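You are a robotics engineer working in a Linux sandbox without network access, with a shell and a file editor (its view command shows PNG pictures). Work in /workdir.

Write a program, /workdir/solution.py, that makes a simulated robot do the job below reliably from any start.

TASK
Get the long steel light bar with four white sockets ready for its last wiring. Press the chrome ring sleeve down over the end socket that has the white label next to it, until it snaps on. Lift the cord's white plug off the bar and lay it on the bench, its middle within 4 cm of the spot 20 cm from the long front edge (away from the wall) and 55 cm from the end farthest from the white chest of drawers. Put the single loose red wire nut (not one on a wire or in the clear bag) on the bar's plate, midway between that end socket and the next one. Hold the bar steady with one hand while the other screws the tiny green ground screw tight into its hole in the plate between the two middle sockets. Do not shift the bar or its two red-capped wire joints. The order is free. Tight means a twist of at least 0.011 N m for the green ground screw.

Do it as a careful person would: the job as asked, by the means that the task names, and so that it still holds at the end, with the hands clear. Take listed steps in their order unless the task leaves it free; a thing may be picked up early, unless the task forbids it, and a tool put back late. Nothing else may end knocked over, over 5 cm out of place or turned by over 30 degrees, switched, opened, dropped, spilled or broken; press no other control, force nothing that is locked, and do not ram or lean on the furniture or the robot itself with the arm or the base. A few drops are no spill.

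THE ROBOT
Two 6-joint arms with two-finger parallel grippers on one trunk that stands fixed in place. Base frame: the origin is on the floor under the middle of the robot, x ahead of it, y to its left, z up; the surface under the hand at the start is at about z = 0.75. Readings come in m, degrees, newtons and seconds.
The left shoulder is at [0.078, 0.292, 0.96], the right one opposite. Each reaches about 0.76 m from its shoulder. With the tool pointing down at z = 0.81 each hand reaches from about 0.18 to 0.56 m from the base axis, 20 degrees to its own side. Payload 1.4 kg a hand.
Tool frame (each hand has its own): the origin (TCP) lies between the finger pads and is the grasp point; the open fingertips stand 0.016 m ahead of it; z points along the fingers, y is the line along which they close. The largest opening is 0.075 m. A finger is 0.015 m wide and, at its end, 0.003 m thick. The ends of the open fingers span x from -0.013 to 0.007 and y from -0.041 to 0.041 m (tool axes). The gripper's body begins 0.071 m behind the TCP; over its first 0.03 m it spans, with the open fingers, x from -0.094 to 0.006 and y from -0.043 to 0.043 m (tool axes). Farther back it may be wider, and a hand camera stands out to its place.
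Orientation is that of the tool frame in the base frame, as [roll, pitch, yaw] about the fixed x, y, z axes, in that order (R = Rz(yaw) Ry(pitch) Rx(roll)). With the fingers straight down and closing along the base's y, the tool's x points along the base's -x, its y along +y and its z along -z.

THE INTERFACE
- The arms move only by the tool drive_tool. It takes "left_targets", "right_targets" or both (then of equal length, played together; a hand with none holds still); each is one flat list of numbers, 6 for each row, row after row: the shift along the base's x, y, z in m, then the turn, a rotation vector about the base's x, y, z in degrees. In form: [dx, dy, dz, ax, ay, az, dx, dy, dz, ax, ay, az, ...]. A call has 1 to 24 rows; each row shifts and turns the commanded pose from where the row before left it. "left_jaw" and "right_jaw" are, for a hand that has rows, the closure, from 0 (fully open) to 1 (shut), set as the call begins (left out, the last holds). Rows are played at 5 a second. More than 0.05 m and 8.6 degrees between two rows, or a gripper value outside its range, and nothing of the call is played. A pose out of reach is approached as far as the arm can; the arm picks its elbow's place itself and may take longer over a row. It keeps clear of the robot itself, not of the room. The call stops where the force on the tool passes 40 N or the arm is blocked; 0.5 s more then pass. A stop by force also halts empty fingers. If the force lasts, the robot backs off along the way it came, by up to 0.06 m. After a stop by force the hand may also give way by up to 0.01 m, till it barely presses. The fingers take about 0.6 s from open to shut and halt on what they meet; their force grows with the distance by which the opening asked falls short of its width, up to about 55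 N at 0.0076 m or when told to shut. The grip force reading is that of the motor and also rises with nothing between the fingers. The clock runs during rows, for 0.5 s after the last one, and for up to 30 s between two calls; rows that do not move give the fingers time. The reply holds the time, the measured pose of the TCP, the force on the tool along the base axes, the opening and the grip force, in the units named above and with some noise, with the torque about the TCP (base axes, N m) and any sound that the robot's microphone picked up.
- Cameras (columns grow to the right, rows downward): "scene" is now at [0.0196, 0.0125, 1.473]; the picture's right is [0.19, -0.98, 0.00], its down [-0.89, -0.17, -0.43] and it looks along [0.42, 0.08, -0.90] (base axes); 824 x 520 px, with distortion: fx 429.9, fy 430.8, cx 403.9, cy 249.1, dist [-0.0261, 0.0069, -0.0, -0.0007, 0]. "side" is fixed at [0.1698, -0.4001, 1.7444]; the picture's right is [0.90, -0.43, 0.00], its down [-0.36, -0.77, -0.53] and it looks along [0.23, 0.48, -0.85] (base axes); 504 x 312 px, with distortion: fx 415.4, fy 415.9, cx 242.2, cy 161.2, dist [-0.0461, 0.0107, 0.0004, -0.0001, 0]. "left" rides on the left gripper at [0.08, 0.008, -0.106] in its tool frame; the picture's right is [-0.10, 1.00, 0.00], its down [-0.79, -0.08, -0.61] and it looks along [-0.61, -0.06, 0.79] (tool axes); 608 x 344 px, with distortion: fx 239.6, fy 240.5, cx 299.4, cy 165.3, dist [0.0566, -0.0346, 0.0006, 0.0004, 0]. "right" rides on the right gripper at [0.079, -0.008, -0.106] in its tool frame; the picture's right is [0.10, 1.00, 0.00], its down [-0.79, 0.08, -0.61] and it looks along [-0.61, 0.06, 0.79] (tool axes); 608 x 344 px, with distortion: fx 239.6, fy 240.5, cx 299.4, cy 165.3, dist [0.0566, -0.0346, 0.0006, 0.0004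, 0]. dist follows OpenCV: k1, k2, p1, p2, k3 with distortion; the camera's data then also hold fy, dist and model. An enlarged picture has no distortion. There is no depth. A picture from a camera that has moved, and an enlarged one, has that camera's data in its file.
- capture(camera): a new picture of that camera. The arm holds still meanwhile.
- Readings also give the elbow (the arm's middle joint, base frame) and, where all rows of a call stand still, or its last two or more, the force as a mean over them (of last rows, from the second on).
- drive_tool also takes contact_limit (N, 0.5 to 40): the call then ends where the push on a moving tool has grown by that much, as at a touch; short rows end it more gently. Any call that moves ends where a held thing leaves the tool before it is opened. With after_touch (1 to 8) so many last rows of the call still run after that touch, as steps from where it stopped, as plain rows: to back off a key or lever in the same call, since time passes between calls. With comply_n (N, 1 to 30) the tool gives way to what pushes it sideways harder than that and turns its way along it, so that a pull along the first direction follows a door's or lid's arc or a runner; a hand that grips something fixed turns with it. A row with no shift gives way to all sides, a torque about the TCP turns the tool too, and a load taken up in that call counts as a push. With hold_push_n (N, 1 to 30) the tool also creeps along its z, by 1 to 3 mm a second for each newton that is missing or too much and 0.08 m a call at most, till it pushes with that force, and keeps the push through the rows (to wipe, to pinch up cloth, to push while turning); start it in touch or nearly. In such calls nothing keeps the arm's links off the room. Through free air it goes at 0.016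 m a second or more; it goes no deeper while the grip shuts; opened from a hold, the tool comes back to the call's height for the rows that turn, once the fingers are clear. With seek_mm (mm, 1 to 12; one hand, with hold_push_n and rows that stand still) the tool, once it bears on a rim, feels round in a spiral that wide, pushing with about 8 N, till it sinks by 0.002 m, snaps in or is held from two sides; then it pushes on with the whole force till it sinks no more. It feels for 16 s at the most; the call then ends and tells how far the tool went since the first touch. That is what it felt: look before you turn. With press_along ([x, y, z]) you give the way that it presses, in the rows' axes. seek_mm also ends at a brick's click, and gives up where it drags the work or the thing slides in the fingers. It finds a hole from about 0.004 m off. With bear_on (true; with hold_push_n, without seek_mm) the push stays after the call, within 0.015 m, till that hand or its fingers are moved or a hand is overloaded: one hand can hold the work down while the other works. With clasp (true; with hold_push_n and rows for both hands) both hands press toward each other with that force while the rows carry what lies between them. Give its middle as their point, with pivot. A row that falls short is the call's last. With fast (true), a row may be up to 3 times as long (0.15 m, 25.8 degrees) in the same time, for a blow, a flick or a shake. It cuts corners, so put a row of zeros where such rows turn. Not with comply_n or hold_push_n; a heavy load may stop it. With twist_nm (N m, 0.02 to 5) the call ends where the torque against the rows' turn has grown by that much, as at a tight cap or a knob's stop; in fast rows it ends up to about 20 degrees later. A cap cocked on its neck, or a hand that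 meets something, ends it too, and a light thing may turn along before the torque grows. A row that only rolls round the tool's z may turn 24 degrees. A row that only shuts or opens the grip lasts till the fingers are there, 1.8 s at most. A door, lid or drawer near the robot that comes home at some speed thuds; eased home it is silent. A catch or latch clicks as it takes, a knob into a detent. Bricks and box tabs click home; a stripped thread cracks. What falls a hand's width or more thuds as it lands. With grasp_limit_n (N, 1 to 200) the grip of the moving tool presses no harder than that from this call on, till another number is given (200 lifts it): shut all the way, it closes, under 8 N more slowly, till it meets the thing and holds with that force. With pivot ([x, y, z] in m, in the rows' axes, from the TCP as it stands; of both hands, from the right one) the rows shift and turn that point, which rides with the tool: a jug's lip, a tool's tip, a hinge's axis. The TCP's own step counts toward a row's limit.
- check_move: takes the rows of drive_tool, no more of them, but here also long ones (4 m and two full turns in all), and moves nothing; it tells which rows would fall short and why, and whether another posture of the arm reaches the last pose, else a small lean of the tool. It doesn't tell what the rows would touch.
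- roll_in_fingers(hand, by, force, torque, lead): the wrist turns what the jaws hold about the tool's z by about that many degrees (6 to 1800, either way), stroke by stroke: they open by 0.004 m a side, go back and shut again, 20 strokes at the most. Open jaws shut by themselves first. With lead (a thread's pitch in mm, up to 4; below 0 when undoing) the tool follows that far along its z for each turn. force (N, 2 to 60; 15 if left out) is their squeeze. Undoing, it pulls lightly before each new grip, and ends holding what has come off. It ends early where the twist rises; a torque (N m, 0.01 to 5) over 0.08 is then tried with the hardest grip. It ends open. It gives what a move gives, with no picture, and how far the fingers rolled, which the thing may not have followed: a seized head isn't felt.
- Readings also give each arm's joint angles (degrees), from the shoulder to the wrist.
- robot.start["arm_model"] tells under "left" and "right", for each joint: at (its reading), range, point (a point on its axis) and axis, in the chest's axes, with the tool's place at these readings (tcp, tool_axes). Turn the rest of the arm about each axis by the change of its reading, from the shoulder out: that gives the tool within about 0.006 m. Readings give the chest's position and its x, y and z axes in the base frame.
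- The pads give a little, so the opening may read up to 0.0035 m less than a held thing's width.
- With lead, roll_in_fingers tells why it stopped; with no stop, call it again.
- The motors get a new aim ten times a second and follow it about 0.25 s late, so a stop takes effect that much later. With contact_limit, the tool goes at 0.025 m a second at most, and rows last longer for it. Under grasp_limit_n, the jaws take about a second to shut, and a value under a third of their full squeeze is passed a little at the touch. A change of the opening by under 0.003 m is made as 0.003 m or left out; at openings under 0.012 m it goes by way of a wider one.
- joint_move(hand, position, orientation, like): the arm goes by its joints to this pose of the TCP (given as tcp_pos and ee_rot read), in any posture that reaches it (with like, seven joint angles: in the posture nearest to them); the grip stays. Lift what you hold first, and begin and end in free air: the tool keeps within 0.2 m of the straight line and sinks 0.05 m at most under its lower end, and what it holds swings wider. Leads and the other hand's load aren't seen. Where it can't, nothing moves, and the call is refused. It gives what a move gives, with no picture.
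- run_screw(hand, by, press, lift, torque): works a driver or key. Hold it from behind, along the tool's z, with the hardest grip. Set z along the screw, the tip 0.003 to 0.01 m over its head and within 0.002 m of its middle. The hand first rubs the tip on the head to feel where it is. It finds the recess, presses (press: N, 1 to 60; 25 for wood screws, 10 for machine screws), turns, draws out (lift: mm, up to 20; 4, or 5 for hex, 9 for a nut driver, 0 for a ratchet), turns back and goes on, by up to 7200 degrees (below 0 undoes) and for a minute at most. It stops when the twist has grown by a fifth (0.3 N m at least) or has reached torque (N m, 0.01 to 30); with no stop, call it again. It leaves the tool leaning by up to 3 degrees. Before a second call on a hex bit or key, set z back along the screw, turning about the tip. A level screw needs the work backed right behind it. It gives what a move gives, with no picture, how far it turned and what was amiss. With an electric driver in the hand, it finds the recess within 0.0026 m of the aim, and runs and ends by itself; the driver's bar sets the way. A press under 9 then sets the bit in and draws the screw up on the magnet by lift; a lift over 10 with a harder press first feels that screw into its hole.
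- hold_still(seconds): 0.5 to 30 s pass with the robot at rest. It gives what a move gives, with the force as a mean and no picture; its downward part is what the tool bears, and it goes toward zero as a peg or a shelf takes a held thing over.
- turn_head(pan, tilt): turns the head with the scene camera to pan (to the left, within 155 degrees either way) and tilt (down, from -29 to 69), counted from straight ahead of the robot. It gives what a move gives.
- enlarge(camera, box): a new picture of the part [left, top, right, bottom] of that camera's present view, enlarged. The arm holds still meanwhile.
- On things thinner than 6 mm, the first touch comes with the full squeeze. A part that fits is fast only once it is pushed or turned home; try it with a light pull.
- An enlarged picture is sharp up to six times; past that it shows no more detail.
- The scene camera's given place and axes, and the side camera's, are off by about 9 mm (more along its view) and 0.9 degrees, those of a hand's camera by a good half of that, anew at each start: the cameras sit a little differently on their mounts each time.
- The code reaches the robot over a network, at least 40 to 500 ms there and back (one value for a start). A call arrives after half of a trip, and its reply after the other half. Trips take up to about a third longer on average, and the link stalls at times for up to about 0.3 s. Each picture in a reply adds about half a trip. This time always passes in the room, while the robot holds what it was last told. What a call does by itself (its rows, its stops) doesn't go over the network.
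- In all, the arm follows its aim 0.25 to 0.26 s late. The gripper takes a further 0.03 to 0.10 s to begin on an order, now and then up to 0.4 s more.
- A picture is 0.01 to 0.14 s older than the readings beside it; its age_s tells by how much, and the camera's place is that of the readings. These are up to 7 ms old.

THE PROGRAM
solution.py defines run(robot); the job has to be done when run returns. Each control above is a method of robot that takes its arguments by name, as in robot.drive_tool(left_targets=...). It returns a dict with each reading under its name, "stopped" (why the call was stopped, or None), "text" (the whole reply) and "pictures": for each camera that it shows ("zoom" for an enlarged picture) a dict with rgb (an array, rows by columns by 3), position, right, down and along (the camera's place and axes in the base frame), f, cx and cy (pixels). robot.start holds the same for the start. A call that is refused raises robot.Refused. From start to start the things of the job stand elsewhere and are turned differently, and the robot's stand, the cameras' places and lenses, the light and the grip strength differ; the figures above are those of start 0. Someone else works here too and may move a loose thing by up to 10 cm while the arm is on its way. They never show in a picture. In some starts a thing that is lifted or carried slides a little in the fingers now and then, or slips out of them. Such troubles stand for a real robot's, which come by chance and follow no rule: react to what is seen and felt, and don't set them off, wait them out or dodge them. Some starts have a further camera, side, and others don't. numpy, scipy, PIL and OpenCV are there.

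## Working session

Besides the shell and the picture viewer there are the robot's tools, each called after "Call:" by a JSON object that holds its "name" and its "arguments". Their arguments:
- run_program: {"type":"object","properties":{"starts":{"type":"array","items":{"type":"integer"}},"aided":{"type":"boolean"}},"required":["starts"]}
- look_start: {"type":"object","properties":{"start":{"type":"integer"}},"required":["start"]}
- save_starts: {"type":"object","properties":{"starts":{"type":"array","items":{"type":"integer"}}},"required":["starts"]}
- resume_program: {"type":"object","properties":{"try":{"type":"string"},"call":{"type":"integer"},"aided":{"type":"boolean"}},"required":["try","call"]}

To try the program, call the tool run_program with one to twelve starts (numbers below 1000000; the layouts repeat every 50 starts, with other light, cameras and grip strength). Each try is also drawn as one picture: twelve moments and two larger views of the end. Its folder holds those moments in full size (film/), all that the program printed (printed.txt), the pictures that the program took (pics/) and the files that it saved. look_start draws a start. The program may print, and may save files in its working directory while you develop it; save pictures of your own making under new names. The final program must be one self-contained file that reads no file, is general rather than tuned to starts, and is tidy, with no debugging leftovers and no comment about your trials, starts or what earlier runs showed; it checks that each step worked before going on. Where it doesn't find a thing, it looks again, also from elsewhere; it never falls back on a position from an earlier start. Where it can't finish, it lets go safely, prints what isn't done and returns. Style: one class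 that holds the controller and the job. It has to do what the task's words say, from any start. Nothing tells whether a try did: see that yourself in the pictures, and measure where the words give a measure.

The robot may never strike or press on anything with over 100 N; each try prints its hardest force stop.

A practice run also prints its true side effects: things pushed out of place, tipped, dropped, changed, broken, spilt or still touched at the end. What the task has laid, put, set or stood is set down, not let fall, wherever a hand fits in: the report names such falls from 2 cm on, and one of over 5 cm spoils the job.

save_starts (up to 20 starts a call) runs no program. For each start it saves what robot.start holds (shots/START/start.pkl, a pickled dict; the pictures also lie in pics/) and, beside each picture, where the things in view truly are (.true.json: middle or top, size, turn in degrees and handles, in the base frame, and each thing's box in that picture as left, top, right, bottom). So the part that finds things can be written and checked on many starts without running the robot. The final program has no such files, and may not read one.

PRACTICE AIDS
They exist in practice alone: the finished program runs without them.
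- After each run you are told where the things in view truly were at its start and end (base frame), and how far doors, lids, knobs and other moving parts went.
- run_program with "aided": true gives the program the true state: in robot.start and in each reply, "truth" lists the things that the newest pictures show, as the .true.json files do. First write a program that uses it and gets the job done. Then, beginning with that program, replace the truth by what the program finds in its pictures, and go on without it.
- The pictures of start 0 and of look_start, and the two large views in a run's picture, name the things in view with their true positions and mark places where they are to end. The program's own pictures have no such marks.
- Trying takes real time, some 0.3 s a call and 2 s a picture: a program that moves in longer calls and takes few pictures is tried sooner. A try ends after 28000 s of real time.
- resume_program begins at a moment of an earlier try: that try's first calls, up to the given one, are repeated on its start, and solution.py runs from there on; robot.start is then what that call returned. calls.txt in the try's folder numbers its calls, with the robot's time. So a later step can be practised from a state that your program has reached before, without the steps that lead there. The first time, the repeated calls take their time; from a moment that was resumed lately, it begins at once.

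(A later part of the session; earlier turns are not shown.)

```bash
cd /workdir && sed -n 420,860p job.py
```

```text
    for _, yaw, middle in guesses:
        if any(abs(wrap(yaw - other, 180)) < 6 and size(middle - place) < 0.03 for other, place in tried):
            continue
        tried.append((yaw, middle))
        poses = [rigid(middle - SOCKET_TOP * UP, about_z(yaw + way)) for way in (0, 180)]
        result = best_fit(view, bar_outline, poses, np.diag([4, 4, 8, 15, 15, 15]) * MM, random, 2000, 1)
        if best is None or result.matched > best.matched:
            best = result
        if len(tried) == 3:
            break
    return best


def blobs(mask):
    """The connected parts of a mask, the largest first, each as an array of its pixels."""
    count, labels = cv2.connectedComponents(mask.astype(np.uint8))
    areas = np.bincount(labels.ravel())
    order = sorted(range(1, count), key=lambda k: -areas[k])[:40]
    return [np.argwhere(labels == k)[:, ::-1].astype(float) for k in order]


def tint(view, colour):
    """How far each pixel leans to red, yellow or green, beyond the picture's own cast."""
    r, g, b = np.moveaxis(cv2.GaussianBlur(view.rgb.astype(np.float32), (0, 0), 0.7 + view.f / 2000), 2, 0)
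    more, less = {"red": (r, g), "yellow": (g, b), "green": (g, r)}[colour]
    lead = (more - less) / (more + less + 10)
    return (lead - np.median(lead)) * ~view.hidden


def flattened(view, image, grid):
    """The image as it falls on a level grid; zero where the camera doesn't see."""
    pixels = project(view, grid)
    return sample(image, pixels) * visible(view, pixels)


def peaks(score, count, apart):
    """The indices of the highest points of a map that lie some way apart."""
    tops = np.argwhere(score >= cv2.dilate(score, np.ones((2 * apart + 1,) * 2)))
    return [tuple(top) for top in tops[np.argsort(-score[tuple(tops.T)])[:count]]]


def best_fit(view, outline_of, poses, spread, random, count, slack):
    """Fits a thing's outline from each of these poses and gives the fit that matches most."""
    best = None
    for pose in poses:
        result = fit(view, outline_of(pose, view), pose[:3, 3], spread, random, count, slack)
        if best is None or result.matched > best.matched:
            best, best.pose = result, result.motion @ pose
    return best


def find_sleeve(view, near, reach, random):
    """The sleeve's pose on the bench, or None."""
    grid = level_grid(near, (reach + 0.04,) * 2, 1.5 * MM, BENCH + SLEEVE_HEIGHT)
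    rings = ring_response(view, grid, [SLEEVE_RADIUS - 0.4 * MM])
    poses = [rigid(grid[top] - SLEEVE_HEIGHT * UP) for top in peaks(rings, 3, 10)]
    best = best_fit(view, sleeve_outline, poses, np.diag([2, 2, 2, 10, 10, 0]) * MM, random, 2000, 1.5)
    return best.pose if best.matched > 70 and best.share > 0.44 else None


def find_plug(view, near, reach, random):
    """The pose of the plug, found by its two brass prongs, or None."""
    yellow = tint(view, "yellow")
    grid = level_grid(near, (reach + 0.03,) * 2, MM, BENCH + PLUG_MIDDLE + 1.5 * MM)
    flat = flattened(view, np.clip(yellow, -0.02, 0.15), grid).astype(np.float32)
    offsets, yaws, scores = np.dstack(np.meshgrid(*[np.arange(-26.0, 27)] * 2)), np.arange(0, 360, 10), []
    for yaw in yaws:
        x, y = np.moveaxis(offsets @ about_z(yaw)[:2, :2], 2, 0)
        strips = [np.exp(-((y - at) / 1.5) ** 2) * (abs(x - 18) < 7) for at in (-6.35, 6.35, 0)]
        one, other, gap, body = (cv2.filter2D(flat, -1, strip / strip.sum())
                                 for strip in strips + [(abs(x + 2) < 8) & (abs(y) < 9)])
        scores.append(np.minimum(one, other) - 0.5 * gap - 0.5 * abs(body))
    scores = np.array(scores)
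    poses = []
    for top in peaks(scores.max(0), 3, 8):
        yaw, middle = yaws[scores[(slice(None), *top)].argmax()], grid[top] - 1.5 * MM * UP
        poses += [rigid(middle, about_z(yaw)), rigid(middle + 35 * MM * level(yaw), about_z(yaw + 180))]
    view.tint = 10 * yellow
    best = best_fit(view, plug_outline, poses, np.diag([3, 3, 1, 40, 40, 130]) * MM, random, 3000, 1.5)
    del view.tint
    return best.pose if scores.max() > 0.015 and best.matched > 45 and best.share > 0.4 else None


def find_cord(view, bar, along):
    """The point where the white cord passes this place along the bar, in front of the sockets, or None."""
    x, y = np.meshgrid(np.arange(-12, 13) * MM, np.arange(-55, -8, 0.5) * MM)
    bright, best = np.log(view.rgb.astype(np.float32).mean(2) + 4), (0.08, None)
    for slope in np.arange(-0.4, 0.41, 0.05):
        pixels = project(view, put(bar, np.dstack([along + x, y + slope * x, np.full_like(x, 4.5 * MM)])))
        across = np.median(sample(bright, pixels), axis=1)
        ridge = np.minimum(across[7:-15], across[15:-7]) - np.maximum(across[:-22], across[22:])
        ridge = np.convolve(ridge, np.ones(3) / 3, "same") * visible(view, pixels)[11:-11].all(1)
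        if ridge.max() > best[0]:
            best = ridge.max(), put(bar, [along, y[11 + ridge.argmax(), 0], PLATE])
    return best[1]


def strongest_line(score, grid, headings):
    """The level line along which a map's score adds up highest: its normal, its offset and that sum."""
    lines = []
    for normal in map(level, headings):
        offsets = (grid @ normal).ravel()
        sums = np.convolve(np.bincount(((offsets - offsets.min()) / (3 * MM)).astype(int), score.ravel()), [1, 2, 1], "same")
        lines.append((normal, offsets.min() + (sums.argmax() + 0.5) * 3 * MM, sums.max() / 4))
    return max(lines, key=lambda line: line[2])


def find_spot(views):
    """The plug's spot, from the white band along the bench's front and from its left end, or None."""
    def brighter(grid, *shifts):
        """By how much the views show each grid point brighter than all its neighbours at these shifts."""
        total = 0
        for view in views:
            grey = view.rgb.astype(np.float32).mean(2) + 4
            here, *beside = (flattened(view, grey, grid + shift) for shift in (0, *shifts))
            lead = np.log(np.maximum(here, 1) / np.maximum(np.max(beside, 0), 1))
            total = total + np.clip(lead - 0.1, 0, 0.4) * np.all(beside, 0)
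        return total

    grid, ahead, left = level_grid((0.15, 0), (0.15, 1.2), 3 * MM, BENCH), level(0), level(90)
    inward, front, band = strongest_line(brighter(grid, 16 * MM * ahead, -16 * MM * ahead), grid, np.arange(-8, 8, 0.2))
    grid = level_grid((front + 0.5, 0.75), (0.22, 0.25), 3 * MM, BENCH)
    leftward, end, step = strongest_line(brighter(grid - 4 * MM * left, 8 * MM * left), grid, [heading(inward) + 90])
    if band < 20 or step < 12:
        return None
    return (front - 6 * MM + SPOT_FROM_FRONT) * inward + (end - SPOT_FROM_LEFT_END) * leftward + BENCH * UP


def find_nuts(view):
    """The poses of the red things that have a wire nut's size and shape, upright or lying, the likeliest first."""
    red, found = tint(view, "red"), []
    for patch in blobs(red > 0.2):
        left, top = np.maximum(patch.min(0).astype(int) - 20, 0)
        mask = np.zeros((np.ptp(patch, axis=0).astype(int) + 41)[::-1], np.uint8)
        cv2.fillConvexPoly(mask, cv2.convexHull((patch - [left, top]).astype(np.int32)), 1)
        aim = np.argwhere(mask).mean(0)[::-1] + [left, top]
        lying = [about_z(yaw) @ spin([0, np.radians(95), 0]) for yaw in range(0, 360, 15)]
        options = []
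        for turn, z in [(np.eye(3), NUT_HEIGHT / 2)] + [(turn, NUT_RADIUS - MM) for turn in lying]:
            pose = rigid(on_level(view, aim, BENCH + z), turn)
            moments = cv2.moments(nut_hull(pose, view))
            shift = aim - np.array([moments["m10"], moments["m01"]]) / max(moments["m00"], 1e-6)
            pose = rigid(on_level(view, aim + shift, BENCH + z), turn)
            model = cv2.fillConvexPoly(0 * mask, (16 * (nut_hull(pose, view) - [left, top])).astype(np.int32), 1, 8, 4)
            options.append(Record(pose=pose, upright=z > NUT_RADIUS, share=(model & mask).sum() / (model | mask).sum()))
        found.append(max(options, key=lambda option: option.share + 0.04 * option.upright))
    return sorted((nut for nut in found if nut.share > 0.5), key=lambda nut: -nut.share)


def find_screw(view, near, reach, _):
    """The rough pose of the top of the green screw, from the greenest speck of its size, or None."""
    green, best = tint(view, "green"), (0, None)
    blue = view.rgb[..., 2] > 1.15 * view.rgb[..., 1]
    for patch in blobs((green > 0.08) & ~blue):
        place = on_level(view, patch.mean(0), BENCH + 4.5 * MM)
        across = np.sqrt(len(patch)) * size(place - view.pose[:3, 3]) / view.f
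        strength = sample(green, patch[None]).max()
        if 3 * MM < across < 13 * MM and size((place - near)[:2]) < reach and strength > best[0]:
            best = strength, rigid(place + 1.5 * MM * UP)
    return best[1]


def fit_screw(view, guess, depth, lean, random):
    """The pose of the top of the screw, leaning like the guess and about as far off, from a close picture, or None."""
    green = tint(view, "green")
    marks = np.argwhere((green > max(0.03, 0.3 * np.percentile(green, 99.5))) & ~view.hidden)[:, ::-1]
    if len(marks) < 30:
        return None
    view.tint = 30 * green
    ray = rays(view, np.median(marks, 0))
    ray /= size(ray)
    top = view.pose[:3, 3] + ray * size(guess[:3, 3] - view.pose[:3, 3]) + 0.5 * MM * guess[:3, 2]
    spread = np.diag([0.8 * MM, 0.8 * MM, 0.8 * MM, lean, lean, 0.2])
    spread[:3, :3] += depth * np.outer(ray, ray)
    poses = [rigid(top, guess[:3, :3] @ about_z(yaw)) for yaw in (0, 20, 40)]
    best = best_fit(view, screw_outline, poses, spread, random, 4000, 1.3)
    return best.pose if best.share > 0.5 and best.matched > 25 else None


def pad_corner(view, guess, inward):
    """The pixel of a dark fingertip's inner corner in front of a plain, bright ground, or None."""
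    grey = cv2.resize(view.rgb.astype(np.float32).mean(2), None, fx=3, fy=3, interpolation=cv2.INTER_CUBIC)
    column, row = np.meshgrid(np.arange(grey.shape[1]), np.arange(grey.shape[0]))
    window = (np.abs(column - 3 * guess[0]) < 0.33 * view.f) & (np.abs(row - 3 * guess[1]) < 0.33 * view.f)
    dark, bright = np.percentile(grey[window], [1, 60])
    _, labels = cv2.connectedComponents(((grey < (dark + bright) / 2) & window).astype(np.uint8))
    foot = labels[row[window].max()]
    if bright < dark + 40 or not foot.any():
        return None
    finger = labels == np.bincount(foot[foot > 0]).argmax()
    corner = np.argmax(np.where(finger, 0.8 * inward * column - row, -np.inf))
    x, y = column.flat[corner], row.flat[corner]
    ground = (np.hypot(column - x, row - y) < 0.09 * view.f) & (row < y - 0.02 * view.f)
    if not ground.any() or grey[ground].min() < dark + 0.7 * (bright - dark):
        return None
    return (np.array([x, y]) + 0.5) / 3 - 0.5


def gripper_hulls(width):
    """Corner points of the two fingers and of the gripper's body."""
    finger = np.array([(6, 0, 16), (-8, 0, 16), (6, 4, 16), (-8, 4, 16), (-39, 0, -21), (-59, 0, -47),
                       (6, 9, -15), (6, 18, -32), (6, 24, -64), (6, 0, -64), (-59, 24, -64)]) * MM
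    body = np.array([(x, y, z) for x in (-94, 6) for y in (-43, 43) for z in (-68, -80)]) * MM
    return [(finger + [0, width / 2, 0]) * [1, side, 1] for side in (-1, 1)] + [body]


class Job:
    def __init__(self, robot):
        self.robot = robot
        self.now = dict(robot.start)
        self.random = np.random.default_rng(0)
        self.left, self.right = self.model_arm("left"), self.model_arm("right")
        self.bar = self.overview = self.head = self.gaze = self.spot = None
        self.other_nuts = []
        self.plate_error = 0.0
        self.name_things()

    def name_things(self):
        """The loose things, each with the hand that takes it, its finder and its last known pose."""
        self.plug = Record(name="plug", arm=self.left, find=find_plug, zoom=2, pose=None)
        self.screw = Record(name="ground screw", arm=self.left, find=find_screw, zoom=2.5, pose=None)
        self.sleeve = Record(name="sleeve", arm=self.right, find=find_sleeve, zoom=2, pose=None)
        self.nut = Record(name="wire nut", arm=self.right, find=self.find_nut, zoom=2, pose=None)

    # ------------------------------------------------------------ the arms

    def model_arm(self, name):
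        """An arm's kinematics and camera mount. Its errors are six joint offsets and a shift."""
        model = self.now["arm_model"][name]
        chest = rigid(self.now["chest position"], np.transpose(self.now["chest axes"]))
        axes = np.array(model["axis"])[JOINTS] @ chest[:3, :3].T
        home = chest @ rigid(model["tcp"], np.transpose(model["tool_axes"]))
        home[:3, :3] = Rotation.from_matrix(home[:3, :3]).as_matrix()
        whole = make_view(self.now["pictures"][name])
        lens = np.linalg.inv(home) @ whole.pose
        zero = np.radians(model["at"])[JOINTS]
        return Record(name=name, points=put(chest, model["point"])[JOINTS], zero=zero, home=home,
                      axes=axes / np.linalg.norm(axes, axis=1, keepdims=True),
                      limits=np.radians(model["range"])[JOINTS], lens=lens, mount=lens, reading=home,
                      errors=np.zeros(9), seen_at=zero, whole=whole, holds=0.0, calibrated=False,
                      doubt=np.diag(np.r_[np.radians([1.2, 0.8, 0.8, 0.8, 0.8, 3.5]), [0.012, 0.012, 0.008]] ** 2))

    def call(self, control, **arguments):
        reply = getattr(self.robot, control)(**arguments)
        self.now.update(reply)
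        for arm in (self.left, self.right):
            if arm.name + "_tcp_pos" in reply:
                turn = Rotation.from_euler("xyz", reply[arm.name + "_ee_rot"], degrees=True).as_matrix()
                arm.reading = rigid(reply[arm.name + "_tcp_pos"], turn)
        return reply

    def read(self, arm, what):
        return np.array(self.now[f"{arm.name}_{what}"])

    def angles(self, arm):
        """The joint angles as they truly stand."""
        return inverse(arm, arm.reading, np.radians(self.read(arm, "joint angles"))[JOINTS])[0] + arm.errors[:6]

    def pose(self, arm):
        """The tool's true pose."""
        return rigid(arm.errors[6:]) @ forward(arm, self.angles(arm))[0]

    def tip(self, arm):
        return tip_of(self.pose(arm))

    def solve(self, arm, goal):
        """The true joint angles for a true pose, and by how much they miss it."""
        goal = rigid(-arm.errors[6:]) @ goal
        bearing = heading(goal[:3, 3] - arm.points[0])
        roll, sense = np.clip(wrap(heading(-goal[:3, 0]) - bearing), -110, 110), arm.axes[0, 2]
        return inverse(arm, goal, np.radians([sense * bearing, 45, 90, 45, 90, -sense * roll]))

    def reachable(self, arm, goal):
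        """Whether the pose is in reach with the elbow well bent; a straight arm reads its friction as a large force."""
        angles, miss = self.solve(arm, goal)
        read = angles - arm.errors[:6]
        room = np.degrees(np.minimum(read - arm.limits[:, 0], arm.limits[:, 1] - read))
        return miss < 1e-4 and room.min() > 2 and room[2] > 33

    def as_read(self, arm, goal):
        """What the readings say when the tool truly stands at the goal."""
        angles, _ = self.solve(arm, goal)
        return (forward(arm, angles - arm.errors[:6])[0] @ np.linalg.inv(forward(arm, angles)[0])
                @ rigid(-arm.errors[6:]) @ goal)

    def in_reach(self, arm, pose, height=0.0, least=0):
        """The pose raised by a height and leant about its fingertips, away from the shoulder, till it is in reach."""
        pose = rigid(height * UP) @ pose
        axis = np.cross(level(self.bearing(arm, tip_of(pose))), UP)
        for lean in np.radians(np.arange(least, 45)):
            goal = motion(np.r_[0, 0, 0, lean * axis], tip_of(pose)) @ pose
            if self.reachable(arm, goal):
                return goal
        raise Failed(f"the {arm.name} hand can't reach {np.round(tip_of(pose), 2)}")

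    def least_lean(self, arm, places):
        """The least lean toward the camera's side with which all these fingertip places and yaws are in reach."""
        for lean in range(40):
            if all(self.reachable(arm, tool_at(tip, yaw, lean)) for tip, yaw in places):
                return lean + 1
        raise Failed(f"the {arm.name} hand can't reach {np.round(places[0][0], 2)}")

    def bearing(self, arm, point):
        return heading(point - arm.points[0])

    def play(self, arm, rows, width=None, **options):
        """Plays rows of shifts and turns (m and radians), up to the first stop."""
        rows = np.reshape(rows, (-1, 6)) * [1, 1, 1, *[np.degrees(1)] * 3]
        if width is not None:
            options[arm.name + "_jaw"] = float(np.clip(1 - width / OPEN, 0, 1))
        for first in range(0, len(rows), 24):
            reply = self.call("drive_tool", **{arm.name + "_targets": rows[first:first + 24].ravel().tolist()}, **options)
            if reply["stopped"]:
                break
        if arm.holds and reply["stopped"]:
            self.call("hold_still", seconds=1)
        if self.read(arm, "width") < 0.55 * arm.holds:
            arm.holds = 0.0
            raise Slipped(f"the {arm.name} hand has lost its hold")
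        return reply

    def move(self, arm, *goals, step=0.025, rest=1, **options):
        """Moves in straight lines through true poses."""
        rows, last = [], arm.reading
        for goal in goals:
            aim = self.as_read(arm, goal)
            way = difference(aim, last)
            count = int(np.ceil(max(size(way[:3]) / step, size(way[3:]) / min(0.12, 6 * step), 1)))
            rows, last = rows + [way / count] * count, aim
        return self.play(arm, rows + [STILL] * rest, **options)

    def settle(self, arm, goal, aside=1.0 * MM, height=1.0 * MM, tries=14):
        """Creeps up on a pose against the joints' friction; tells whether the fingertips got there."""
        for left in range(tries, -1, -1):
            miss, turn = tip_of(goal) - self.tip(arm), difference(goal, self.pose(arm))[3:]
            turn = turn * (size(turn) > np.radians(1.5))
            if size(miss[:2]) < aside and abs(miss[2]) < height and not turn.any():
                return True
            count = int(np.clip(size(miss) / (2 * MM), 3, 10))
            if left and self.play(arm, [0.6 * np.r_[miss, turn] / count] * count + [STILL])["stopped"]:
                raise Failed(f"the {arm.name} hand is held up")
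        return False

    def swing(self, arm, goal, **options):
        """Goes through free air by the joints, so that every pose on the way is in reach."""
        start, end = self.angles(arm), self.solve(arm, goal)[0]
        count = int(np.abs(end - start).max() / np.radians(4)) + 1
        poses = [forward(arm, start + (end - start) * k / count - arm.errors[:6])[0] for k in range(count + 1)]
        rows = []
        for before, after in zip(poses, poses[1:]):
            way = difference(after, before)
            parts = int(max(size(way[:3]) / 0.04, size(way[3:]) / 0.14)) + 1
            rows += [way / parts] * parts
        return self.play(arm, rows + [STILL], **options)

    def overhead(self, arm, pose):
        """A pose near this one that clears all on the bench and keeps the wrist away from the lamp at its back."""
        tip = tip_of(pose)
        if self.bar is not None:
            tip = tip - max(0, self.on_bar(tip)[1] + 0.01) * level(self.bearing(arm, tip))
        least = np.clip(150 * (size((tip - arm.points[0])[:2]) - 0.36), 0, 22)
        return self.in_reach(arm, tool_at(tip, yaw_of(pose)), max(0, CLEAR - tip[2]), least)

    def rise(self, arm, by):
        """Steers the fingertips straight up, out of touch."""
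        start = self.tip(arm)
        for _ in range(16):
            way = self.tip(arm) - start
            if way[2] > by:
                return
            self.play(arm, [np.r_[np.clip(-0.5 * way[:2], -2 * MM, 2 * MM), 4 * MM, 0, 0, 0] / 4] * 4 + [STILL])
        raise Failed(f"the {arm.name} hand doesn't come free")

    def withdraw(self, arm, height=0.062):
        """Takes the fingertips up to about this height over the bench, drawing the wrist back on the way."""
        if self.tip(arm)[2] < BENCH + min(0.035, height - 0.012):
            self.rise(arm, 5 * MM)
        start = self.pose(arm)
        rise = BENCH + height - tip_of(start)[2]
        for _ in range(3):
            if self.tip(arm)[2] < BENCH + height - 0.008:
                self.move(arm, self.in_reach(arm, start, rise, 120 * rise), step=0.008)

    def travel(self, arm, goal, width=None):
        """Takes an empty hand up, across and down to the goal."""
        if size((tip_of(goal) - self.tip(arm))[:2]) > 0.02 or abs(wrap(yaw_of(goal) - yaw_of(self.pose(arm)))) > 15:
            self.withdraw(arm)
            if self.tip(arm)[2] < CLEAR - 0.015:
                self.swing(arm, self.overhead(arm, self.pose(arm)))
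            if tip_of(goal)[2] < CLEAR - 0.015:
                self.swing(arm, self.overhead(arm, goal), width=width)
        self.swing(arm, goal, width=width)

    def park(self, arm, aside=0.44):
        """Takes a hand up and to its own side, out of the head's view of the work."""
        tip = np.array([0.3, aside * np.sign(arm.points[0, 1]), BENCH + 0.2])
        if size(tip - self.tip(arm)) > 0.04:
            self.travel(arm, self.in_reach(arm, tool_at(tip, self.bearing(arm, tip))))

    def nudge(self, arm, height):
        """Shifts the hand's aim slowly up or down; the joints' friction swallows the first few millimetres."""
        count = int(np.clip(abs(height) / (0.7 * MM), 4, 10))
        self.play(arm, [np.r_[height / count * UP, 0, 0, 0]] * count + [STILL] * 2)

    def lower(self, arm, point, target, pace, tolerance):
        """Steers a point that rides with the tool slowly down to the target or to a touch; gives its miss then."""
        miss = put(self.pose(arm), point) - target
        slack, mark, sank = 12 * MM, miss[2], True
        for _ in range(50):
            if miss[2] < pace / 2 or slack < 0:
                break
            free = miss[2] > 2.5 * MM
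            steer = np.clip(-0.5 * miss[:2], -2 * MM, 2 * MM) * (free or sank)
            down = np.clip(0.35 * miss[2], pace, 3 * MM) * (not free or size(miss[:2]) < tolerance + 0.15 * miss[2])
            if self.play(arm, [np.r_[steer, -down, 0, 0, 0] / 4] * 4 + [STILL])["stopped"]:
                break
            before, miss = miss, put(self.pose(arm), point) - target
            sank, slack = miss[2] < before[2] - 0.2 * MM, slack - down
            if miss[2] < mark - 0.7 * MM:
                slack, mark = 7 * MM + pace, miss[2]
        return miss

    def grip(self, arm, force, narrowest, widest):
        """Shuts the fingers on something of about the expected width."""
        self.play(arm, [STILL] * 7, 0, grasp_limit_n=force)
        width = float(self.read(arm, "width"))
        if not narrowest < width < widest:
            raise Slipped(f"the {arm.name} hand's grip has missed")
        arm.holds = width

    def release(self, arm, width):
        arm.holds = 0.0
        self.play(arm, [STILL] * 4, min(width, OPEN))

    def let_go(self, arm):
        """Sets down whatever the hand holds, opens it a little and draws it back."""
        try:
            if arm.holds and self.tip(arm)[2] > BENCH + 0.015:
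                depth = self.tip(arm)[2] - BENCH - 3 * MM
                self.move(arm, rigid(-depth * UP) @ self.pose(arm), step=0.004, contact_limit=5)
        except Slipped:
```

```bash
cd /workdir && sed -n 860,1140p job.py
```

```text
        except Slipped:
            pass
        self.release(arm, float(self.read(arm, "width")) + 0.014)
        self.withdraw(arm)

    # ------------------------------------------------------------ the cameras

    def look(self, arm, at=None, zoom=1.0):
        """A picture from a hand, enlarged round a point if one is given."""
        if at is None:
            view = make_view(self.call("capture", camera=arm.name)["pictures"][arm.name])
        else:
            whole = arm.whole
            whole.pose = self.pose(arm) @ arm.mount
            view = self.enlarged(arm.name, whole, at, zoom)
        view.pose = self.pose(arm) @ arm.mount
        hidden = np.zeros(view.hidden.shape, np.uint8)
        for hull in gripper_hulls(float(self.read(arm, "width"))):
            corners = cv2.convexHull(project(view, put(self.pose(arm), hull)).astype(np.int32))
            cv2.fillConvexPoly(hidden, corners, 1)
        view.hidden = cv2.dilate(hidden, np.ones((5, 5))) > 0
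        return view

    def enlarged(self, camera, whole, at, zoom):
        frame = np.array(whole.rgb.shape[1::-1])
        corner = np.clip(project(whole, at) - frame / zoom / 2, 0, frame - frame / zoom)
        box = np.r_[corner, corner + frame / zoom].round().astype(int).tolist()
        return make_view(self.call("enlarge", camera=camera, box=box)["pictures"]["zoom"])

    def plain_ground_poses(self, arm):
        """Poses over the bar from which the fingertips show against bright bench, the best first."""
        grey = self.overview.rgb.astype(np.float32).mean(2)
        patch = np.array([(x, y) for x in np.arange(-14, 15, 2) for y in np.arange(-14, 15, 2)])
        eye, poses = Record(**vars(arm.whole)), []
        for x in np.arange(-0.2, 0.21, 0.025):
            tip = put(self.bar, [x, 0, 0.11])
            bearing = self.bearing(arm, tip)
            for lean in (15, 25):
                for yaw in (bearing, bearing / 2, 0):
                    pose = tool_at(tip - 0.02 * level(bearing), yaw, lean, bearing)
                    eye.pose = pose @ arm.mount
                    ground = on_level(eye, project(eye, put(pose, PAD_CORNERS))[:, None] + patch, BENCH)
                    shade = sample(grey, project(self.overview, ground))
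                    if self.reachable(arm, pose):
                        poses.append((shade.min() / (shade.mean() + 20) - 0.002 * abs(bearing), pose))
        return [pose for _, pose in sorted(poses, key=lambda entry: -entry[0])]

    def calibrate(self, arm):
        """Finds where the camera truly sits from the open fingers' corners, and then where the hand is."""
        sights, tried = [None, None], []
        for pose in self.plain_ground_poses(arm):
            if any(size(difference(pose, other)[:3]) < 0.03 for other in tried) or len(tried) == 6:
                continue
            tried.append(pose)
            self.travel(arm, pose, OPEN)
            view = self.look(arm, put(self.pose(arm), PAD_CORNERS.mean(0)), 2.6)
            view.pose = arm.lens
            for k, guess in enumerate(project(view, PAD_CORNERS)):
                pixel = pad_corner(view, guess, 1 - 2 * k)
                if pixel is not None:
                    sights[k] = rays(view, pixel) / size(rays(view, pixel))
            if any(sight is None for sight in sights):
                continue
            normal = np.cross(*sights) / size(np.cross(*sights))
            turn = spin(np.cross(normal, normal * [1, 0, 1]))
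            across = [np.eye(3) - np.outer(turn @ sight, turn @ sight) for sight in sights]
            place = np.linalg.solve(sum(across), sum(a @ corner for a, corner in zip(across, PAD_CORNERS)))
            if abs(normal[1]) < 0.04 and size(place - arm.lens[:3, 3]) < 0.035:
                arm.mount = rigid(place, turn @ arm.lens[:3, :3])
                arm.calibrated = self.locate(arm).located
                if arm.calibrated:
                    return
        raise Failed(f"the {arm.name} hand's camera can't be calibrated")

    def locate(self, arm, view=None):
        """Learns the arm's errors from how the bar lies in the hand's picture; gives the picture."""
        view = view or self.look(arm)
        angles, pose = self.angles(arm), self.pose(arm)
        travel = np.abs(angles - arm.errors[:6] - arm.seen_at)
        drift = np.r_[np.radians(0.1) + 0.012 * travel, np.full(3, 0.3 * MM + 0.002 * travel[:4].max())]
        doubt = arm.doubt + np.diag(drift ** 2)
        jacobian = np.c_[forward(arm, angles)[1], np.eye(6, 3)]
        spread = np.linalg.cholesky(jacobian @ doubt @ jacobian.T)
        outline = bar_outline(self.bar, view)
        for wider, count in ((1, 40000 if size(spread[:3]) > 0.012 else 6000), (2, 60000)):
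            result = fit(view, outline, pose[:3, 3], wider * spread, self.random, count)
            if result.matched >= 50 and result.share > 0.42:
                break
        else:
            view.located = False
            return view
        truly = np.linalg.inv(result.motion) @ pose
        gain = doubt @ jacobian.T @ np.linalg.inv(jacobian @ doubt @ jacobian.T)
        for _ in range(3):
            arm.errors = arm.errors + gain @ difference(truly, self.pose(arm))
        arm.doubt = np.linalg.inv(np.linalg.inv(doubt) + 0.2 * jacobian.T @ result.information @ jacobian)
        arm.seen_at = self.angles(arm) - arm.errors[:6]
        view.pose, view.located = self.pose(arm) @ arm.mount, True
        return view

    def head_view(self, at, zoom):
        """A picture from the head as it looks at the work, enlarged round a point and set right by the bar."""
        view = self.enlarged("scene", self.head, at, zoom)
        view.pose = self.head.pose
        if self.bar is not None:
            best = best_fit(view, bar_outline, [self.bar], np.diag([3, 3, 0, 0, 0, 8]) * MM, self.random, 4000, 1)
            if best.matched > 100 and best.share > 0.5:
                view.pose = np.linalg.inv(best.motion) @ view.pose
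        return view

    def turn_head(self, pan, tilt):
        self.call("turn_head", pan=pan, tilt=tilt)
        return make_view(self.call("capture", camera="scene")["pictures"]["scene"])

    # ------------------------------------------------------------ finding things

    def find_the_bar(self):
        """Finds the bar, which from then on is the frame for the head's camera and both hands."""
        for pan, tilt, aside in ((0, 62, 0.44), (0, 52, 0.5), (20, 58, 0.5), (-20, 58, 0.5)):
            for arm in (self.left, self.right):
                self.park(arm, aside)
            self.gaze, self.head = dict(pan=pan, tilt=tilt), self.turn_head(pan, tilt)
            rough = find_bar(self.head, self.random).pose
            self.overview = self.head_view(rough[:3, 3], 2.2)
            poses = [rough @ rigid(turn=about_z(way)) for way in (0, 180)]
            best = best_fit(self.overview, bar_outline, poses, np.diag([2, 2, 5, 15, 15, 8]) * MM, self.random, 6000, 1)
            if best.matched > 300 and best.share > 0.55:
                self.bar = rigid([*best.pose[:2, 3], BENCH], about_z(heading(best.pose[:3, 0])))
                self.head.pose = self.overview.pose = self.bar @ np.linalg.inv(best.pose) @ self.overview.pose
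                return
        raise Failed("the light bar isn't to be seen")

    def find_the_spot(self):
        """Measures the plug's spot from the bench's edges, which show to either side of the robot."""
        views, spread = [self.head], np.diag([12, 12, 8, 15, 15, 15]) * MM
        for aside in (0.44, 0.25):
            for arm, pan in ((self.left, 50), (self.right, -50)):
                self.park(arm, aside)
                view = self.turn_head(pan, 54)
                best = best_fit(view, bar_outline, [self.bar], spread, self.random, 30000, 1)
                if best.matched > 120:
                    view.pose = self.bar @ np.linalg.inv(best.pose) @ view.pose
                    views.append(view)
            self.call("turn_head", **self.gaze)
            self.spot = find_spot(views)
            if self.spot is not None:
                return
        raise Failed("the bench's edges aren't to be seen")

    def find_nut(self, view, near, reach, _):
        """The pose of the loose wire nut, or None. Those on wires and in the bag lie in pairs."""
        nuts = find_nuts(view)

        def merit(nut):
            paired = any(0 < size(nut.pose[:3, 3] - other.pose[:3, 3]) < 0.035 for other in nuts)
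            return nut.share + 0.2 * nut.upright - 0.3 * paired

        free = [nut for nut in nuts if size(nut.pose[:3, 3] - near) < reach
                and size((nut.pose[:3, 3] - self.right.points[0])[:2]) < 0.66
                and all(size(nut.pose[:3, 3] - other) > 0.014 for other in self.other_nuts)]
        loose = max(free, key=merit, default=None)
        if loose is None or not self.other_nuts and merit(loose) < 0.8:
            return None
        self.other_nuts = self.other_nuts or [nut.pose[:3, 3] for nut in nuts if nut is not loose]
        return loose.pose

    def seek(self, thing):
        """Looks for a thing with the head and then, from several sides, with its hand."""
        arm, known = thing.arm, thing.pose is not None
        near = (thing.pose if known else self.bar)[:3, 3]
        self.park(arm)
        for zoom, reach in ((4, 0.14), (2.2, 0.4), (1.4, 0.55))[0 if known else 1:]:
            found = thing.find(self.head_view(near, zoom), near, reach, self.random)
            if found is not None:
                thing.pose = found
                return
        for aside in (0, -0.1, 0.1):
            bearing = self.bearing(arm, near) + 200 * aside
            tip = near + aside * level(bearing + 90) - 0.05 * level(bearing)
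            self.travel(arm, self.overhead(arm, tool_at(tip, self.bearing(arm, tip))), OPEN)
            found = thing.find(self.locate(arm), near, 0.25, self.random)
            if found is not None:
                thing.pose = found
                return
        raise Failed(f"the {thing.name} isn't to be seen")

    def close_in(self, thing, grasp, width, heights, least=0):
        """Brings the open fingers down to the last of these heights over their grasp, following the thing."""
        arm = thing.arm
        for _ in range(6):
            self.travel(arm, self.in_reach(arm, grasp(thing.pose), heights[0], least), width)
            for height in heights[1:]:
                self.locate(arm)
                place = thing.pose[:3, 3]
                seen = thing.find(self.look(arm, place, thing.zoom), place, 0.04, self.random)
                if seen is None:
                    self.seek(thing)
                    break
                thing.pose = seen
                if size((seen[:3, 3] - place)[:2]) > 0.012:
                    break
                goal = self.in_reach(arm, grasp(seen), height)
                if size(difference(goal, self.pose(arm))[:3]) > 0.03:
                    self.move(arm, rigid(4 * MM * UP) @ goal, step=0.01)
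                self.settle(arm, goal, 1.2 * MM, 1.5 * MM + 0.1 * height)
            else:
                return
        raise Failed(f"the hand can't get at the {thing.name}")

    def on_bar(self, point):
        return put(np.linalg.inv(self.bar), point)

    # ------------------------------------------------------------ the plug

    def draw_through(self, along):
        """Draws the plug by its cord along the plate, from this place to beyond the leads that arch over it."""
        arm, yaw = self.left, heading(self.bar[:3, 0])
        grip_at = -38 * MM if along > 0.05 else min(along - 0.145, -0.135)
        cord = put(self.bar, [grip_at, -0.033, PLATE])
        self.travel(arm, self.in_reach(arm, tool_at(cord, yaw), 0.06), 0.02)
        for height in (0.028, 0.012, 1.5 * MM):
            self.locate(arm)
            seen = find_cord(self.look(arm, cord, 2.5), self.bar, grip_at)
            if seen is None and height > 0.02:
                raise Slipped("the cord isn't to be seen on the plate")
            cord = cord if seen is None else seen
            self.settle(arm, self.in_reach(arm, tool_at(cord, yaw), height), 1.3 * MM, 1.5 * MM + 0.1 * height)
        self.grip(arm, 20, 2.5 * MM, 9 * MM)
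        end = grip_at - (along - PAST_THE_LEADS) - 5 * MM
        for x, z in ((grip_at - 4 * MM, 0.015), (grip_at - 0.025, 0.016), (end, 0.016), (end, 0.005)):
            if x >= end:
                goal = self.in_reach(arm, tool_at(put(self.bar, [x, -0.038, z]), yaw))
                if self.move(arm, goal, step=0.006)["stopped"]:
                    raise Failed("the plug is caught")
        self.release(arm, 0.02)

    def carry_plug(self):
        """Lifts the plug, carries it low over the cord and lays it on its spot."""
        arm = self.left

        def grasp(plug):
            yaw = heading(plug[:3, 0])
            yaw += 180 * (abs(wrap(yaw - self.bearing(arm, plug[:3, 3]))) > 105)
            away = self.on_bar(plug[:3, 3])[1] > -0.06
            return tool_at(plug[:3, 3] - 3.5 * MM * UP, yaw, 5 * away, yaw + 90)

        self.close_in(self.plug, grasp, 0.032, (0.06, 0.02, 0))
        self.grip(arm, 25, 0.017, 0.028)
        start, middle = self.pose(arm), self.plug.pose[:3, 3]
        turn = np.radians(wrap(self.bearing(arm, self.spot) - 80 - yaw_of(start)))
        way = self.spot + PLUG_MIDDLE * UP - middle
        for share, height in ((0, 0.032), (0.1, 0.032), (0.5, 0.032), (1, 0.025), (1, 0.004)):
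            goal = motion(np.r_[share * way, 0, 0, share * turn], middle) @ start
            self.move(arm, self.in_reach(arm, goal, height), step=0.008)
        self.locate(arm)
        self.lower(arm, TIP * UP, tip_of(goal) - MM * UP, 2 * MM, 5 * MM)
        self.release(arm, 0.042)
        self.plug.pose = rigid(self.spot + PLUG_MIDDLE * UP)

    def lay_plug(self):
        """One round of work on the plug; tells whether it was found lying on its spot."""
        if self.spot is None:
            self.find_the_spot()
        self.ready(self.left)
        self.seek(self.plug)
        middle = self.plug.pose[:3, 3]
        if size((middle - self.spot)[:2]) < 0.022:
            return True
        along, across, _ = self.on_bar(middle)
        if along > PAST_THE_LEADS + 0.014 and abs(across) < 0.06:
            self.draw_through(along)
            self.plug.pose = self.bar @ rigid([PAST_THE_LEADS, -0.02, PLUG_MIDDLE], about_z(45))
        else:
            self.carry_plug()
        return False

    # ------------------------------------------------------------ the ground screw

    def hold_bar(self):
        """Takes the bar's front flange in the right hand and bears down on it."""
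        arm = self.right
```

```bash
cd /workdir && sed -n 1140,1425p job.py
```

```text
        arm = self.right
        grasp = tool_at(put(self.bar, FLANGE), heading(self.bar[:3, 0]))
        self.travel(arm, self.in_reach(arm, grasp, 0.07), 0.016)
        self.locate(arm)
        self.move(arm, self.in_reach(arm, grasp, 0.024), step=0.01)
        for height in (0.011, 0.003):
            self.locate(arm)
            self.settle(arm, self.in_reach(arm, grasp, height), MM, 1.5 * MM)
        self.grip(arm, 25, 0.5 * MM, 5 * MM)
        self.play(arm, [STILL] * 10, hold_push_n=14, bear_on=True)

    def measure_screw(self, guess, depth=2 * MM, lean=0.01):
        """The pose of the screw's top near a guess, which may be so far off in depth and lean, or None."""
        return fit_screw(self.look(self.left, guess[:3, 3], 8), guess, depth, lean, self.random)

    def pinch_pose(self, place, yaw, point=PINCH):
        """The left hand's pose for the screw, with a point that rides with it at this place."""
        pose = self.in_reach(self.left, tool_at(place, yaw, SCREW_LEAN))
        return rigid(place - put(pose, point)) @ pose

    def measure_head(self, trust=1.0):
        """Looks at the screw as it stands between the open fingers; gives the place for the pinch."""
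        known = self.screw.pose[:3, 3]
        seen = self.measure_screw(rigid(known))
        if seen is None:
            raise Slipped("the screw isn't standing between the fingers")
        change = seen[:3, 3] - known
        self.screw.pose = rigid(known + change * (trust if size(change) < 2 * MM else 1))
        return self.screw.pose[:3, 3] - SCREW_GRIP * UP

    def screw_in_hand(self, held):
        """Where the top of the screw truly is in the tool's frame, given about where it is."""
        seen = self.measure_screw(self.pose(self.left) @ held, 0, 0.05)
        if seen is None:
            raise Slipped("the screw isn't upright in the fingers")
        return rigid(put(np.linalg.inv(self.pose(self.left)), seen[:3, 3]), held[:3, :3])

    def pick_screw(self):
        """Takes the standing screw by its head so that its shank juts out; gives its top in the tool's frame."""
        arm = self.left

        def grasp(screw):
            return self.pinch_pose(screw[:3, 3] - SCREW_GRIP * UP, self.bearing(arm, screw[:3, 3]))

        self.close_in(self.screw, grasp, 0.016, (0.04, 0.02, 0.009))
        for tries in range(12):
            target = self.measure_head(0.6 if tries else 1)
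            miss = put(self.pose(arm), PINCH) - target
            if abs(miss[2]) < MM and size(miss[:2]) < 1.5 * MM:
                self.grip(arm, 30, 5 * MM, 9.5 * MM)
                held = self.screw_in_hand(np.linalg.inv(self.pose(arm)) @ self.screw.pose)
                miss = put(np.linalg.inv(held), PINCH) + SCREW_GRIP * UP
                if -1.2 * MM < miss[2] < 1.6 * MM and size(miss[:2]) < 2.5 * MM:
                    return held
                self.release(arm, 0.016)
                continue
            if miss[2] < MM or size(miss[:2]) > 1.2 * MM + 0.3 * miss[2]:
                self.rise(arm, 2.5 * MM - min(miss[2], 1.5 * MM))
            self.lower(arm, PINCH, target, 0.7 * MM, 0.5 * MM)
            self.nudge(arm, 1.5 * MM)
        raise Failed("the fingers don't come to rest at the screw's head")

    def turn_screw(self, point, yaw, **options):
        """Turns the left hand about the upright through a point that rides with it, to this yaw on the bar."""
        pose = self.pose(self.left)
        turn = wrap(yaw + heading(self.bar[:3, 0]) - yaw_of(pose))
        angles = np.radians(np.linspace(0, turn, int(abs(turn) / 5) + 2)[1:])
        goals = [motion(np.r_[0, 0, 0, 0, 0, angle], put(pose, point)) @ pose for angle in angles]
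        return self.move(self.left, *goals, step=0.02, rest=2, **options)

    def thread_holds(self):
        """Pulls lightly on the screw: a thread that has caught keeps the hand down."""
        arm, start = self.left, self.tip(self.left)[2]
        for _ in range(6):
            self.nudge(arm, 4 * MM)
            if self.tip(arm)[2] > start + 3 * MM:
                return False
        self.nudge(arm, -14 * MM)
        return True

    def set_on_hole(self, point, offset):
        """Stands the screw's tip on the plate so that it covers the hole as the hand's camera sees it."""
        arm, hole = self.left, put(self.bar, GROUND_HOLE) + offset

        def sighted(height):
            """The point at this height over the plate that lies in line with the hole."""
            sight = put(self.pose(arm), arm.mount[:3, 3]) - hole
            return hole + height * sight / sight[2]

        for _ in range(5):
            for height in (3.5 * MM, 0.8 * MM):
                self.locate(arm)
                self.lower(arm, point, sighted(self.plate_error) + height * UP, 0.6 * MM, 0.3 * MM)
            self.nudge(arm, -7 * MM)
            self.locate(arm)
            place = put(self.pose(arm), point)
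            self.plate_error = np.clip(place[2] - hole[2], -3 * MM, 3 * MM)
            if size((place - sighted(self.plate_error))[:2]) < 0.9 * MM:
                return
            self.rise(arm, 4 * MM)

    def start_screw(self):
        """Brings the screw to its hole and turns it there till the thread catches."""
        arm, hole, yaw = self.left, put(self.bar, GROUND_HOLE), heading(self.bar[:3, 0]) + STROKE[0]
        held = self.pick_screw()
        point = put(held, -SCREW_HEIGHT * UP)
        self.withdraw(arm, 0.034)
        self.swing(arm, self.pinch_pose(put(self.bar, [GROUND_HOLE[0], 0.06, 0.032]), yaw - 25, point))
        self.withdraw(arm, 0.036)
        self.swing(arm, self.pinch_pose(hole + 0.028 * UP, yaw, point))
        self.screw.pose = rigid(hole + 5 * MM * UP)
        self.locate(arm)
        self.move(arm, self.pinch_pose(hole + 0.016 * UP, yaw, point), step=0.006)
        for forth, aside in ((0, 0), (0, 0), (0.9, 0), (-0.9, 0), (0, 0.8), (0, -0.8), (1.7, 0), (-1.7, 0)):
            held = self.screw_in_hand(held)
            point = put(held, -SCREW_HEIGHT * UP)
            self.settle(arm, self.pinch_pose(hole + 0.009 * UP, yaw, point), 1.5 * MM, 2.5 * MM)
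            self.set_on_hole(point, about_z(yaw) @ [forth, aside, 0] * MM)
            self.turn_screw(point, STROKE[1])
            if self.thread_holds():
                self.screw.pose = rigid(put(self.pose(arm), held[:3, 3]))
                return
            self.rise(arm, 5 * MM)
            self.turn_screw(point, STROKE[0])
        raise Failed("the screw's thread doesn't catch")

    def tighten_screw(self):
        """Turns the screw stroke by stroke, with a new grip each time, till it stops the hand twice."""
        arm, misses = self.left, 0
        for _ in range(30):
            self.nudge(arm, 5 * MM)
            self.release(arm, 0.016)
            self.nudge(arm, 9 * MM)
            self.turn_screw(PINCH, STROKE[0])
            target = self.measure_head()
            self.lower(arm, PINCH, target + MM * UP, 1.5 * MM, 0.8 * MM)
            self.nudge(arm, -3 * MM)
            try:
                self.grip(arm, 15, 5 * MM, 9.5 * MM)
                point = put(np.linalg.inv(self.pose(arm)), target) * [1, 0, 1]
                if all(self.turn_screw(point, STROKE[1], twist_nm=0.04)["stopped"] for _ in range(2)):
                    self.release(arm, 0.016)
                    return
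            except Slipped:
                misses += 1
                if misses == 4:
                    raise
        raise Failed("the screw doesn't come tight")

    def drive_screw(self):
        """Screws the ground screw in while the other hand holds the bar; tells whether it sits tight."""
        for arm in (self.left, self.right):
            self.ready(arm)
        self.seek(self.screw)
        hole = put(self.bar, GROUND_HOLE)
        self.hold_bar()
        self.start_screw()
        self.tighten_screw()
        self.rise(self.left, 5 * MM)
        self.locate(self.left)
        top = self.measure_screw(rigid(hole + 3.2 * MM * UP))
        self.withdraw(self.left)
        self.release(self.right, 0.016)
        self.withdraw(self.right)
        return top is not None and size(top[:3, 3] - hole - 3.2 * MM * UP) < 5 * MM

    # ------------------------------------------------------------ the sleeve

    def measure_sleeve(self, view, guess):
        """The sleeve's pose near a guess, or None."""
        best = best_fit(view, sleeve_outline, [guess], np.diag([3, 3, 3, 60, 60, 0]) * MM, self.random, 6000, 1.5)
        return best.pose if best.matched > 50 and best.share > 0.45 else None

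    def press_sleeve(self):
        """Carries the sleeve to the socket by the label and presses it down; tells whether it snapped on."""
        arm, seat = self.right, put(self.bar, SLEEVE_SEAT)
        top = put(self.bar, [SOCKETS[3], 0, SOCKET_TOP])
        self.ready(arm)
        self.seek(self.sleeve)

        def grasp(sleeve):
            tip = sleeve[:3, 3] + 7 * MM * UP
            places = [(place, self.bearing(arm, place)) for place in (tip, tip + 0.05 * UP, top + 0.02 * UP)]
            return tool_at(tip, places[0][1], self.least_lean(arm, places))

        self.close_in(self.sleeve, grasp, OPEN, (0.06, 0.012, 0))
        self.grip(arm, 35, 0.044, 0.053)
        held = np.linalg.inv(self.pose(arm)) @ self.sleeve.pose
        turn = about_z(self.bearing(arm, top) - yaw_of(self.pose(arm)))
        self.move(arm, self.in_reach(arm, self.pose(arm), SOCKET_TOP + 0.016), step=0.008)
        for height in (0.012, 0.005):
            self.move(arm, self.in_reach(arm, rigid(top, turn) @ np.linalg.inv(held), height), step=0.008)
            self.locate(arm)
            guess = self.pose(arm) @ held
            seen = self.measure_sleeve(self.look(arm, guess[:3, 3], 2), guess)
            if seen is not None:
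                held = np.linalg.inv(self.pose(arm)) @ seen
        self.settle(arm, self.in_reach(arm, rigid(top, turn) @ np.linalg.inv(held), 0.005), MM, 3 * MM)
        self.locate(arm)
        snapped = False
        for _ in range(45):
            miss = put(self.pose(arm), held[:3, 3]) - seat
            steer = np.clip(-0.5 * miss[:2], -MM, MM) * (miss[2] > 6 * MM)
            reply = self.play(arm, [np.r_[steer, -2 * MM, 0, 0, 0] / 4] * 4 + [STILL])
            snapped = "snap" in reply["text"]
            if snapped or reply["stopped"] or miss[2] < -6 * MM:
                break
        self.play(arm, [np.r_[-MM * UP, 0, 0, 0]] * 8 + [STILL])
        self.play(arm, [np.r_[2 * MM * UP, 0, 0, 0]] * 7 + [STILL])
        self.release(arm, OPEN)
        self.withdraw(arm, 0.08)
        self.locate(arm)
        seen = self.measure_sleeve(self.look(arm, seat, 2), rigid(seat))
        return snapped and seen is not None and size(seen[:3, 3] - seat) < 4 * MM

    # ------------------------------------------------------------ the wire nut

    def place_nut(self):
        """One round of work on the wire nut; tells whether it was found on its spot."""
        arm, spot = self.right, put(self.bar, NUT_SPOT)
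        self.ready(arm)
        self.seek(self.nut)
        if size((self.nut.pose[:3, 3] - spot)[:2]) < 0.012:
            return True

        def grasp(nut):
            yaw, upright = self.bearing(arm, nut[:3, 3]), nut[2, 2] > 0.7
            tip = np.r_[nut[:2, 3], BENCH + (0.009 if upright else 0.003)]
            lean = self.least_lean(arm, [(tip, yaw), (spot + 0.03 * UP, self.bearing(arm, spot))])
            return tool_at(tip, yaw if upright else yaw + wrap(heading(nut[:3, 2]) - yaw, 180), lean)

        self.close_in(self.nut, grasp, 0.034, (0.06, 0.022, 0))
        self.grip(arm, 15, 6 * MM, 16 * MM)
        start, foot = self.pose(arm), np.r_[self.nut.pose[:2, 3], BENCH]
        turn = np.radians(wrap(self.bearing(arm, spot) - yaw_of(start)))
        for share, height in ((0, 0.028), (0.1, 0.02), (1, 0.018)):
            goal = motion(np.r_[share * (spot - foot), 0, 0, share * turn], foot) @ start
            self.move(arm, self.in_reach(arm, goal, height), step=0.008)
        self.nut.pose = rigid(spot + NUT_HEIGHT / 2 * UP)
        self.locate(arm)
        self.settle(arm, self.in_reach(arm, goal, 0.006), 1.5 * MM, 2 * MM)
        self.lower(arm, TIP * UP, tip_of(goal) - 0.5 * MM * UP, MM, 2 * MM)
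        self.release(arm, 0.034)
        return False

    # ------------------------------------------------------------ the job

    def ready(self, arm):
        """Makes sure that this hand's camera is calibrated and that the other hand is out of its way."""
        self.park(self.right if arm is self.left else self.left)
        if not arm.calibrated:
            self.calibrate(arm)

    def attempt(self, step, rounds):
        """Repeats a step till it finds its work done; gives the last trouble if it doesn't."""
        trouble = "it doesn't end up where it belongs"
        for _ in range(rounds):
            try:
                if step():
                    return None
            except (Failed, self.robot.Refused) as error:
                trouble = str(error)
                for arm in (self.left, self.right):
                    if arm.holds or self.tip(arm)[2] < BENCH + 0.05:
                        self.let_go(arm)
        return trouble

    def run(self):
        try:
            self.find_the_bar()
        except Failed as error:
            print(f"Nothing is done: {error}.")
            return
        for task, step, rounds in (("The plug isn't laid on its spot", self.lay_plug, 7),
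                                   ("The ground screw isn't screwed tight", self.drive_screw, 3),
                                   ("The sleeve isn't snapped on", self.press_sleeve, 4),
                                   ("The wire nut isn't on the plate", self.place_nut, 5)):
            trouble = self.attempt(step, rounds)
            if trouble:
                print(f"{task}: {trouble}.")
        for arm in (self.left, self.right):
            self.park(arm)


def run(robot):
    Job(robot).run()
```

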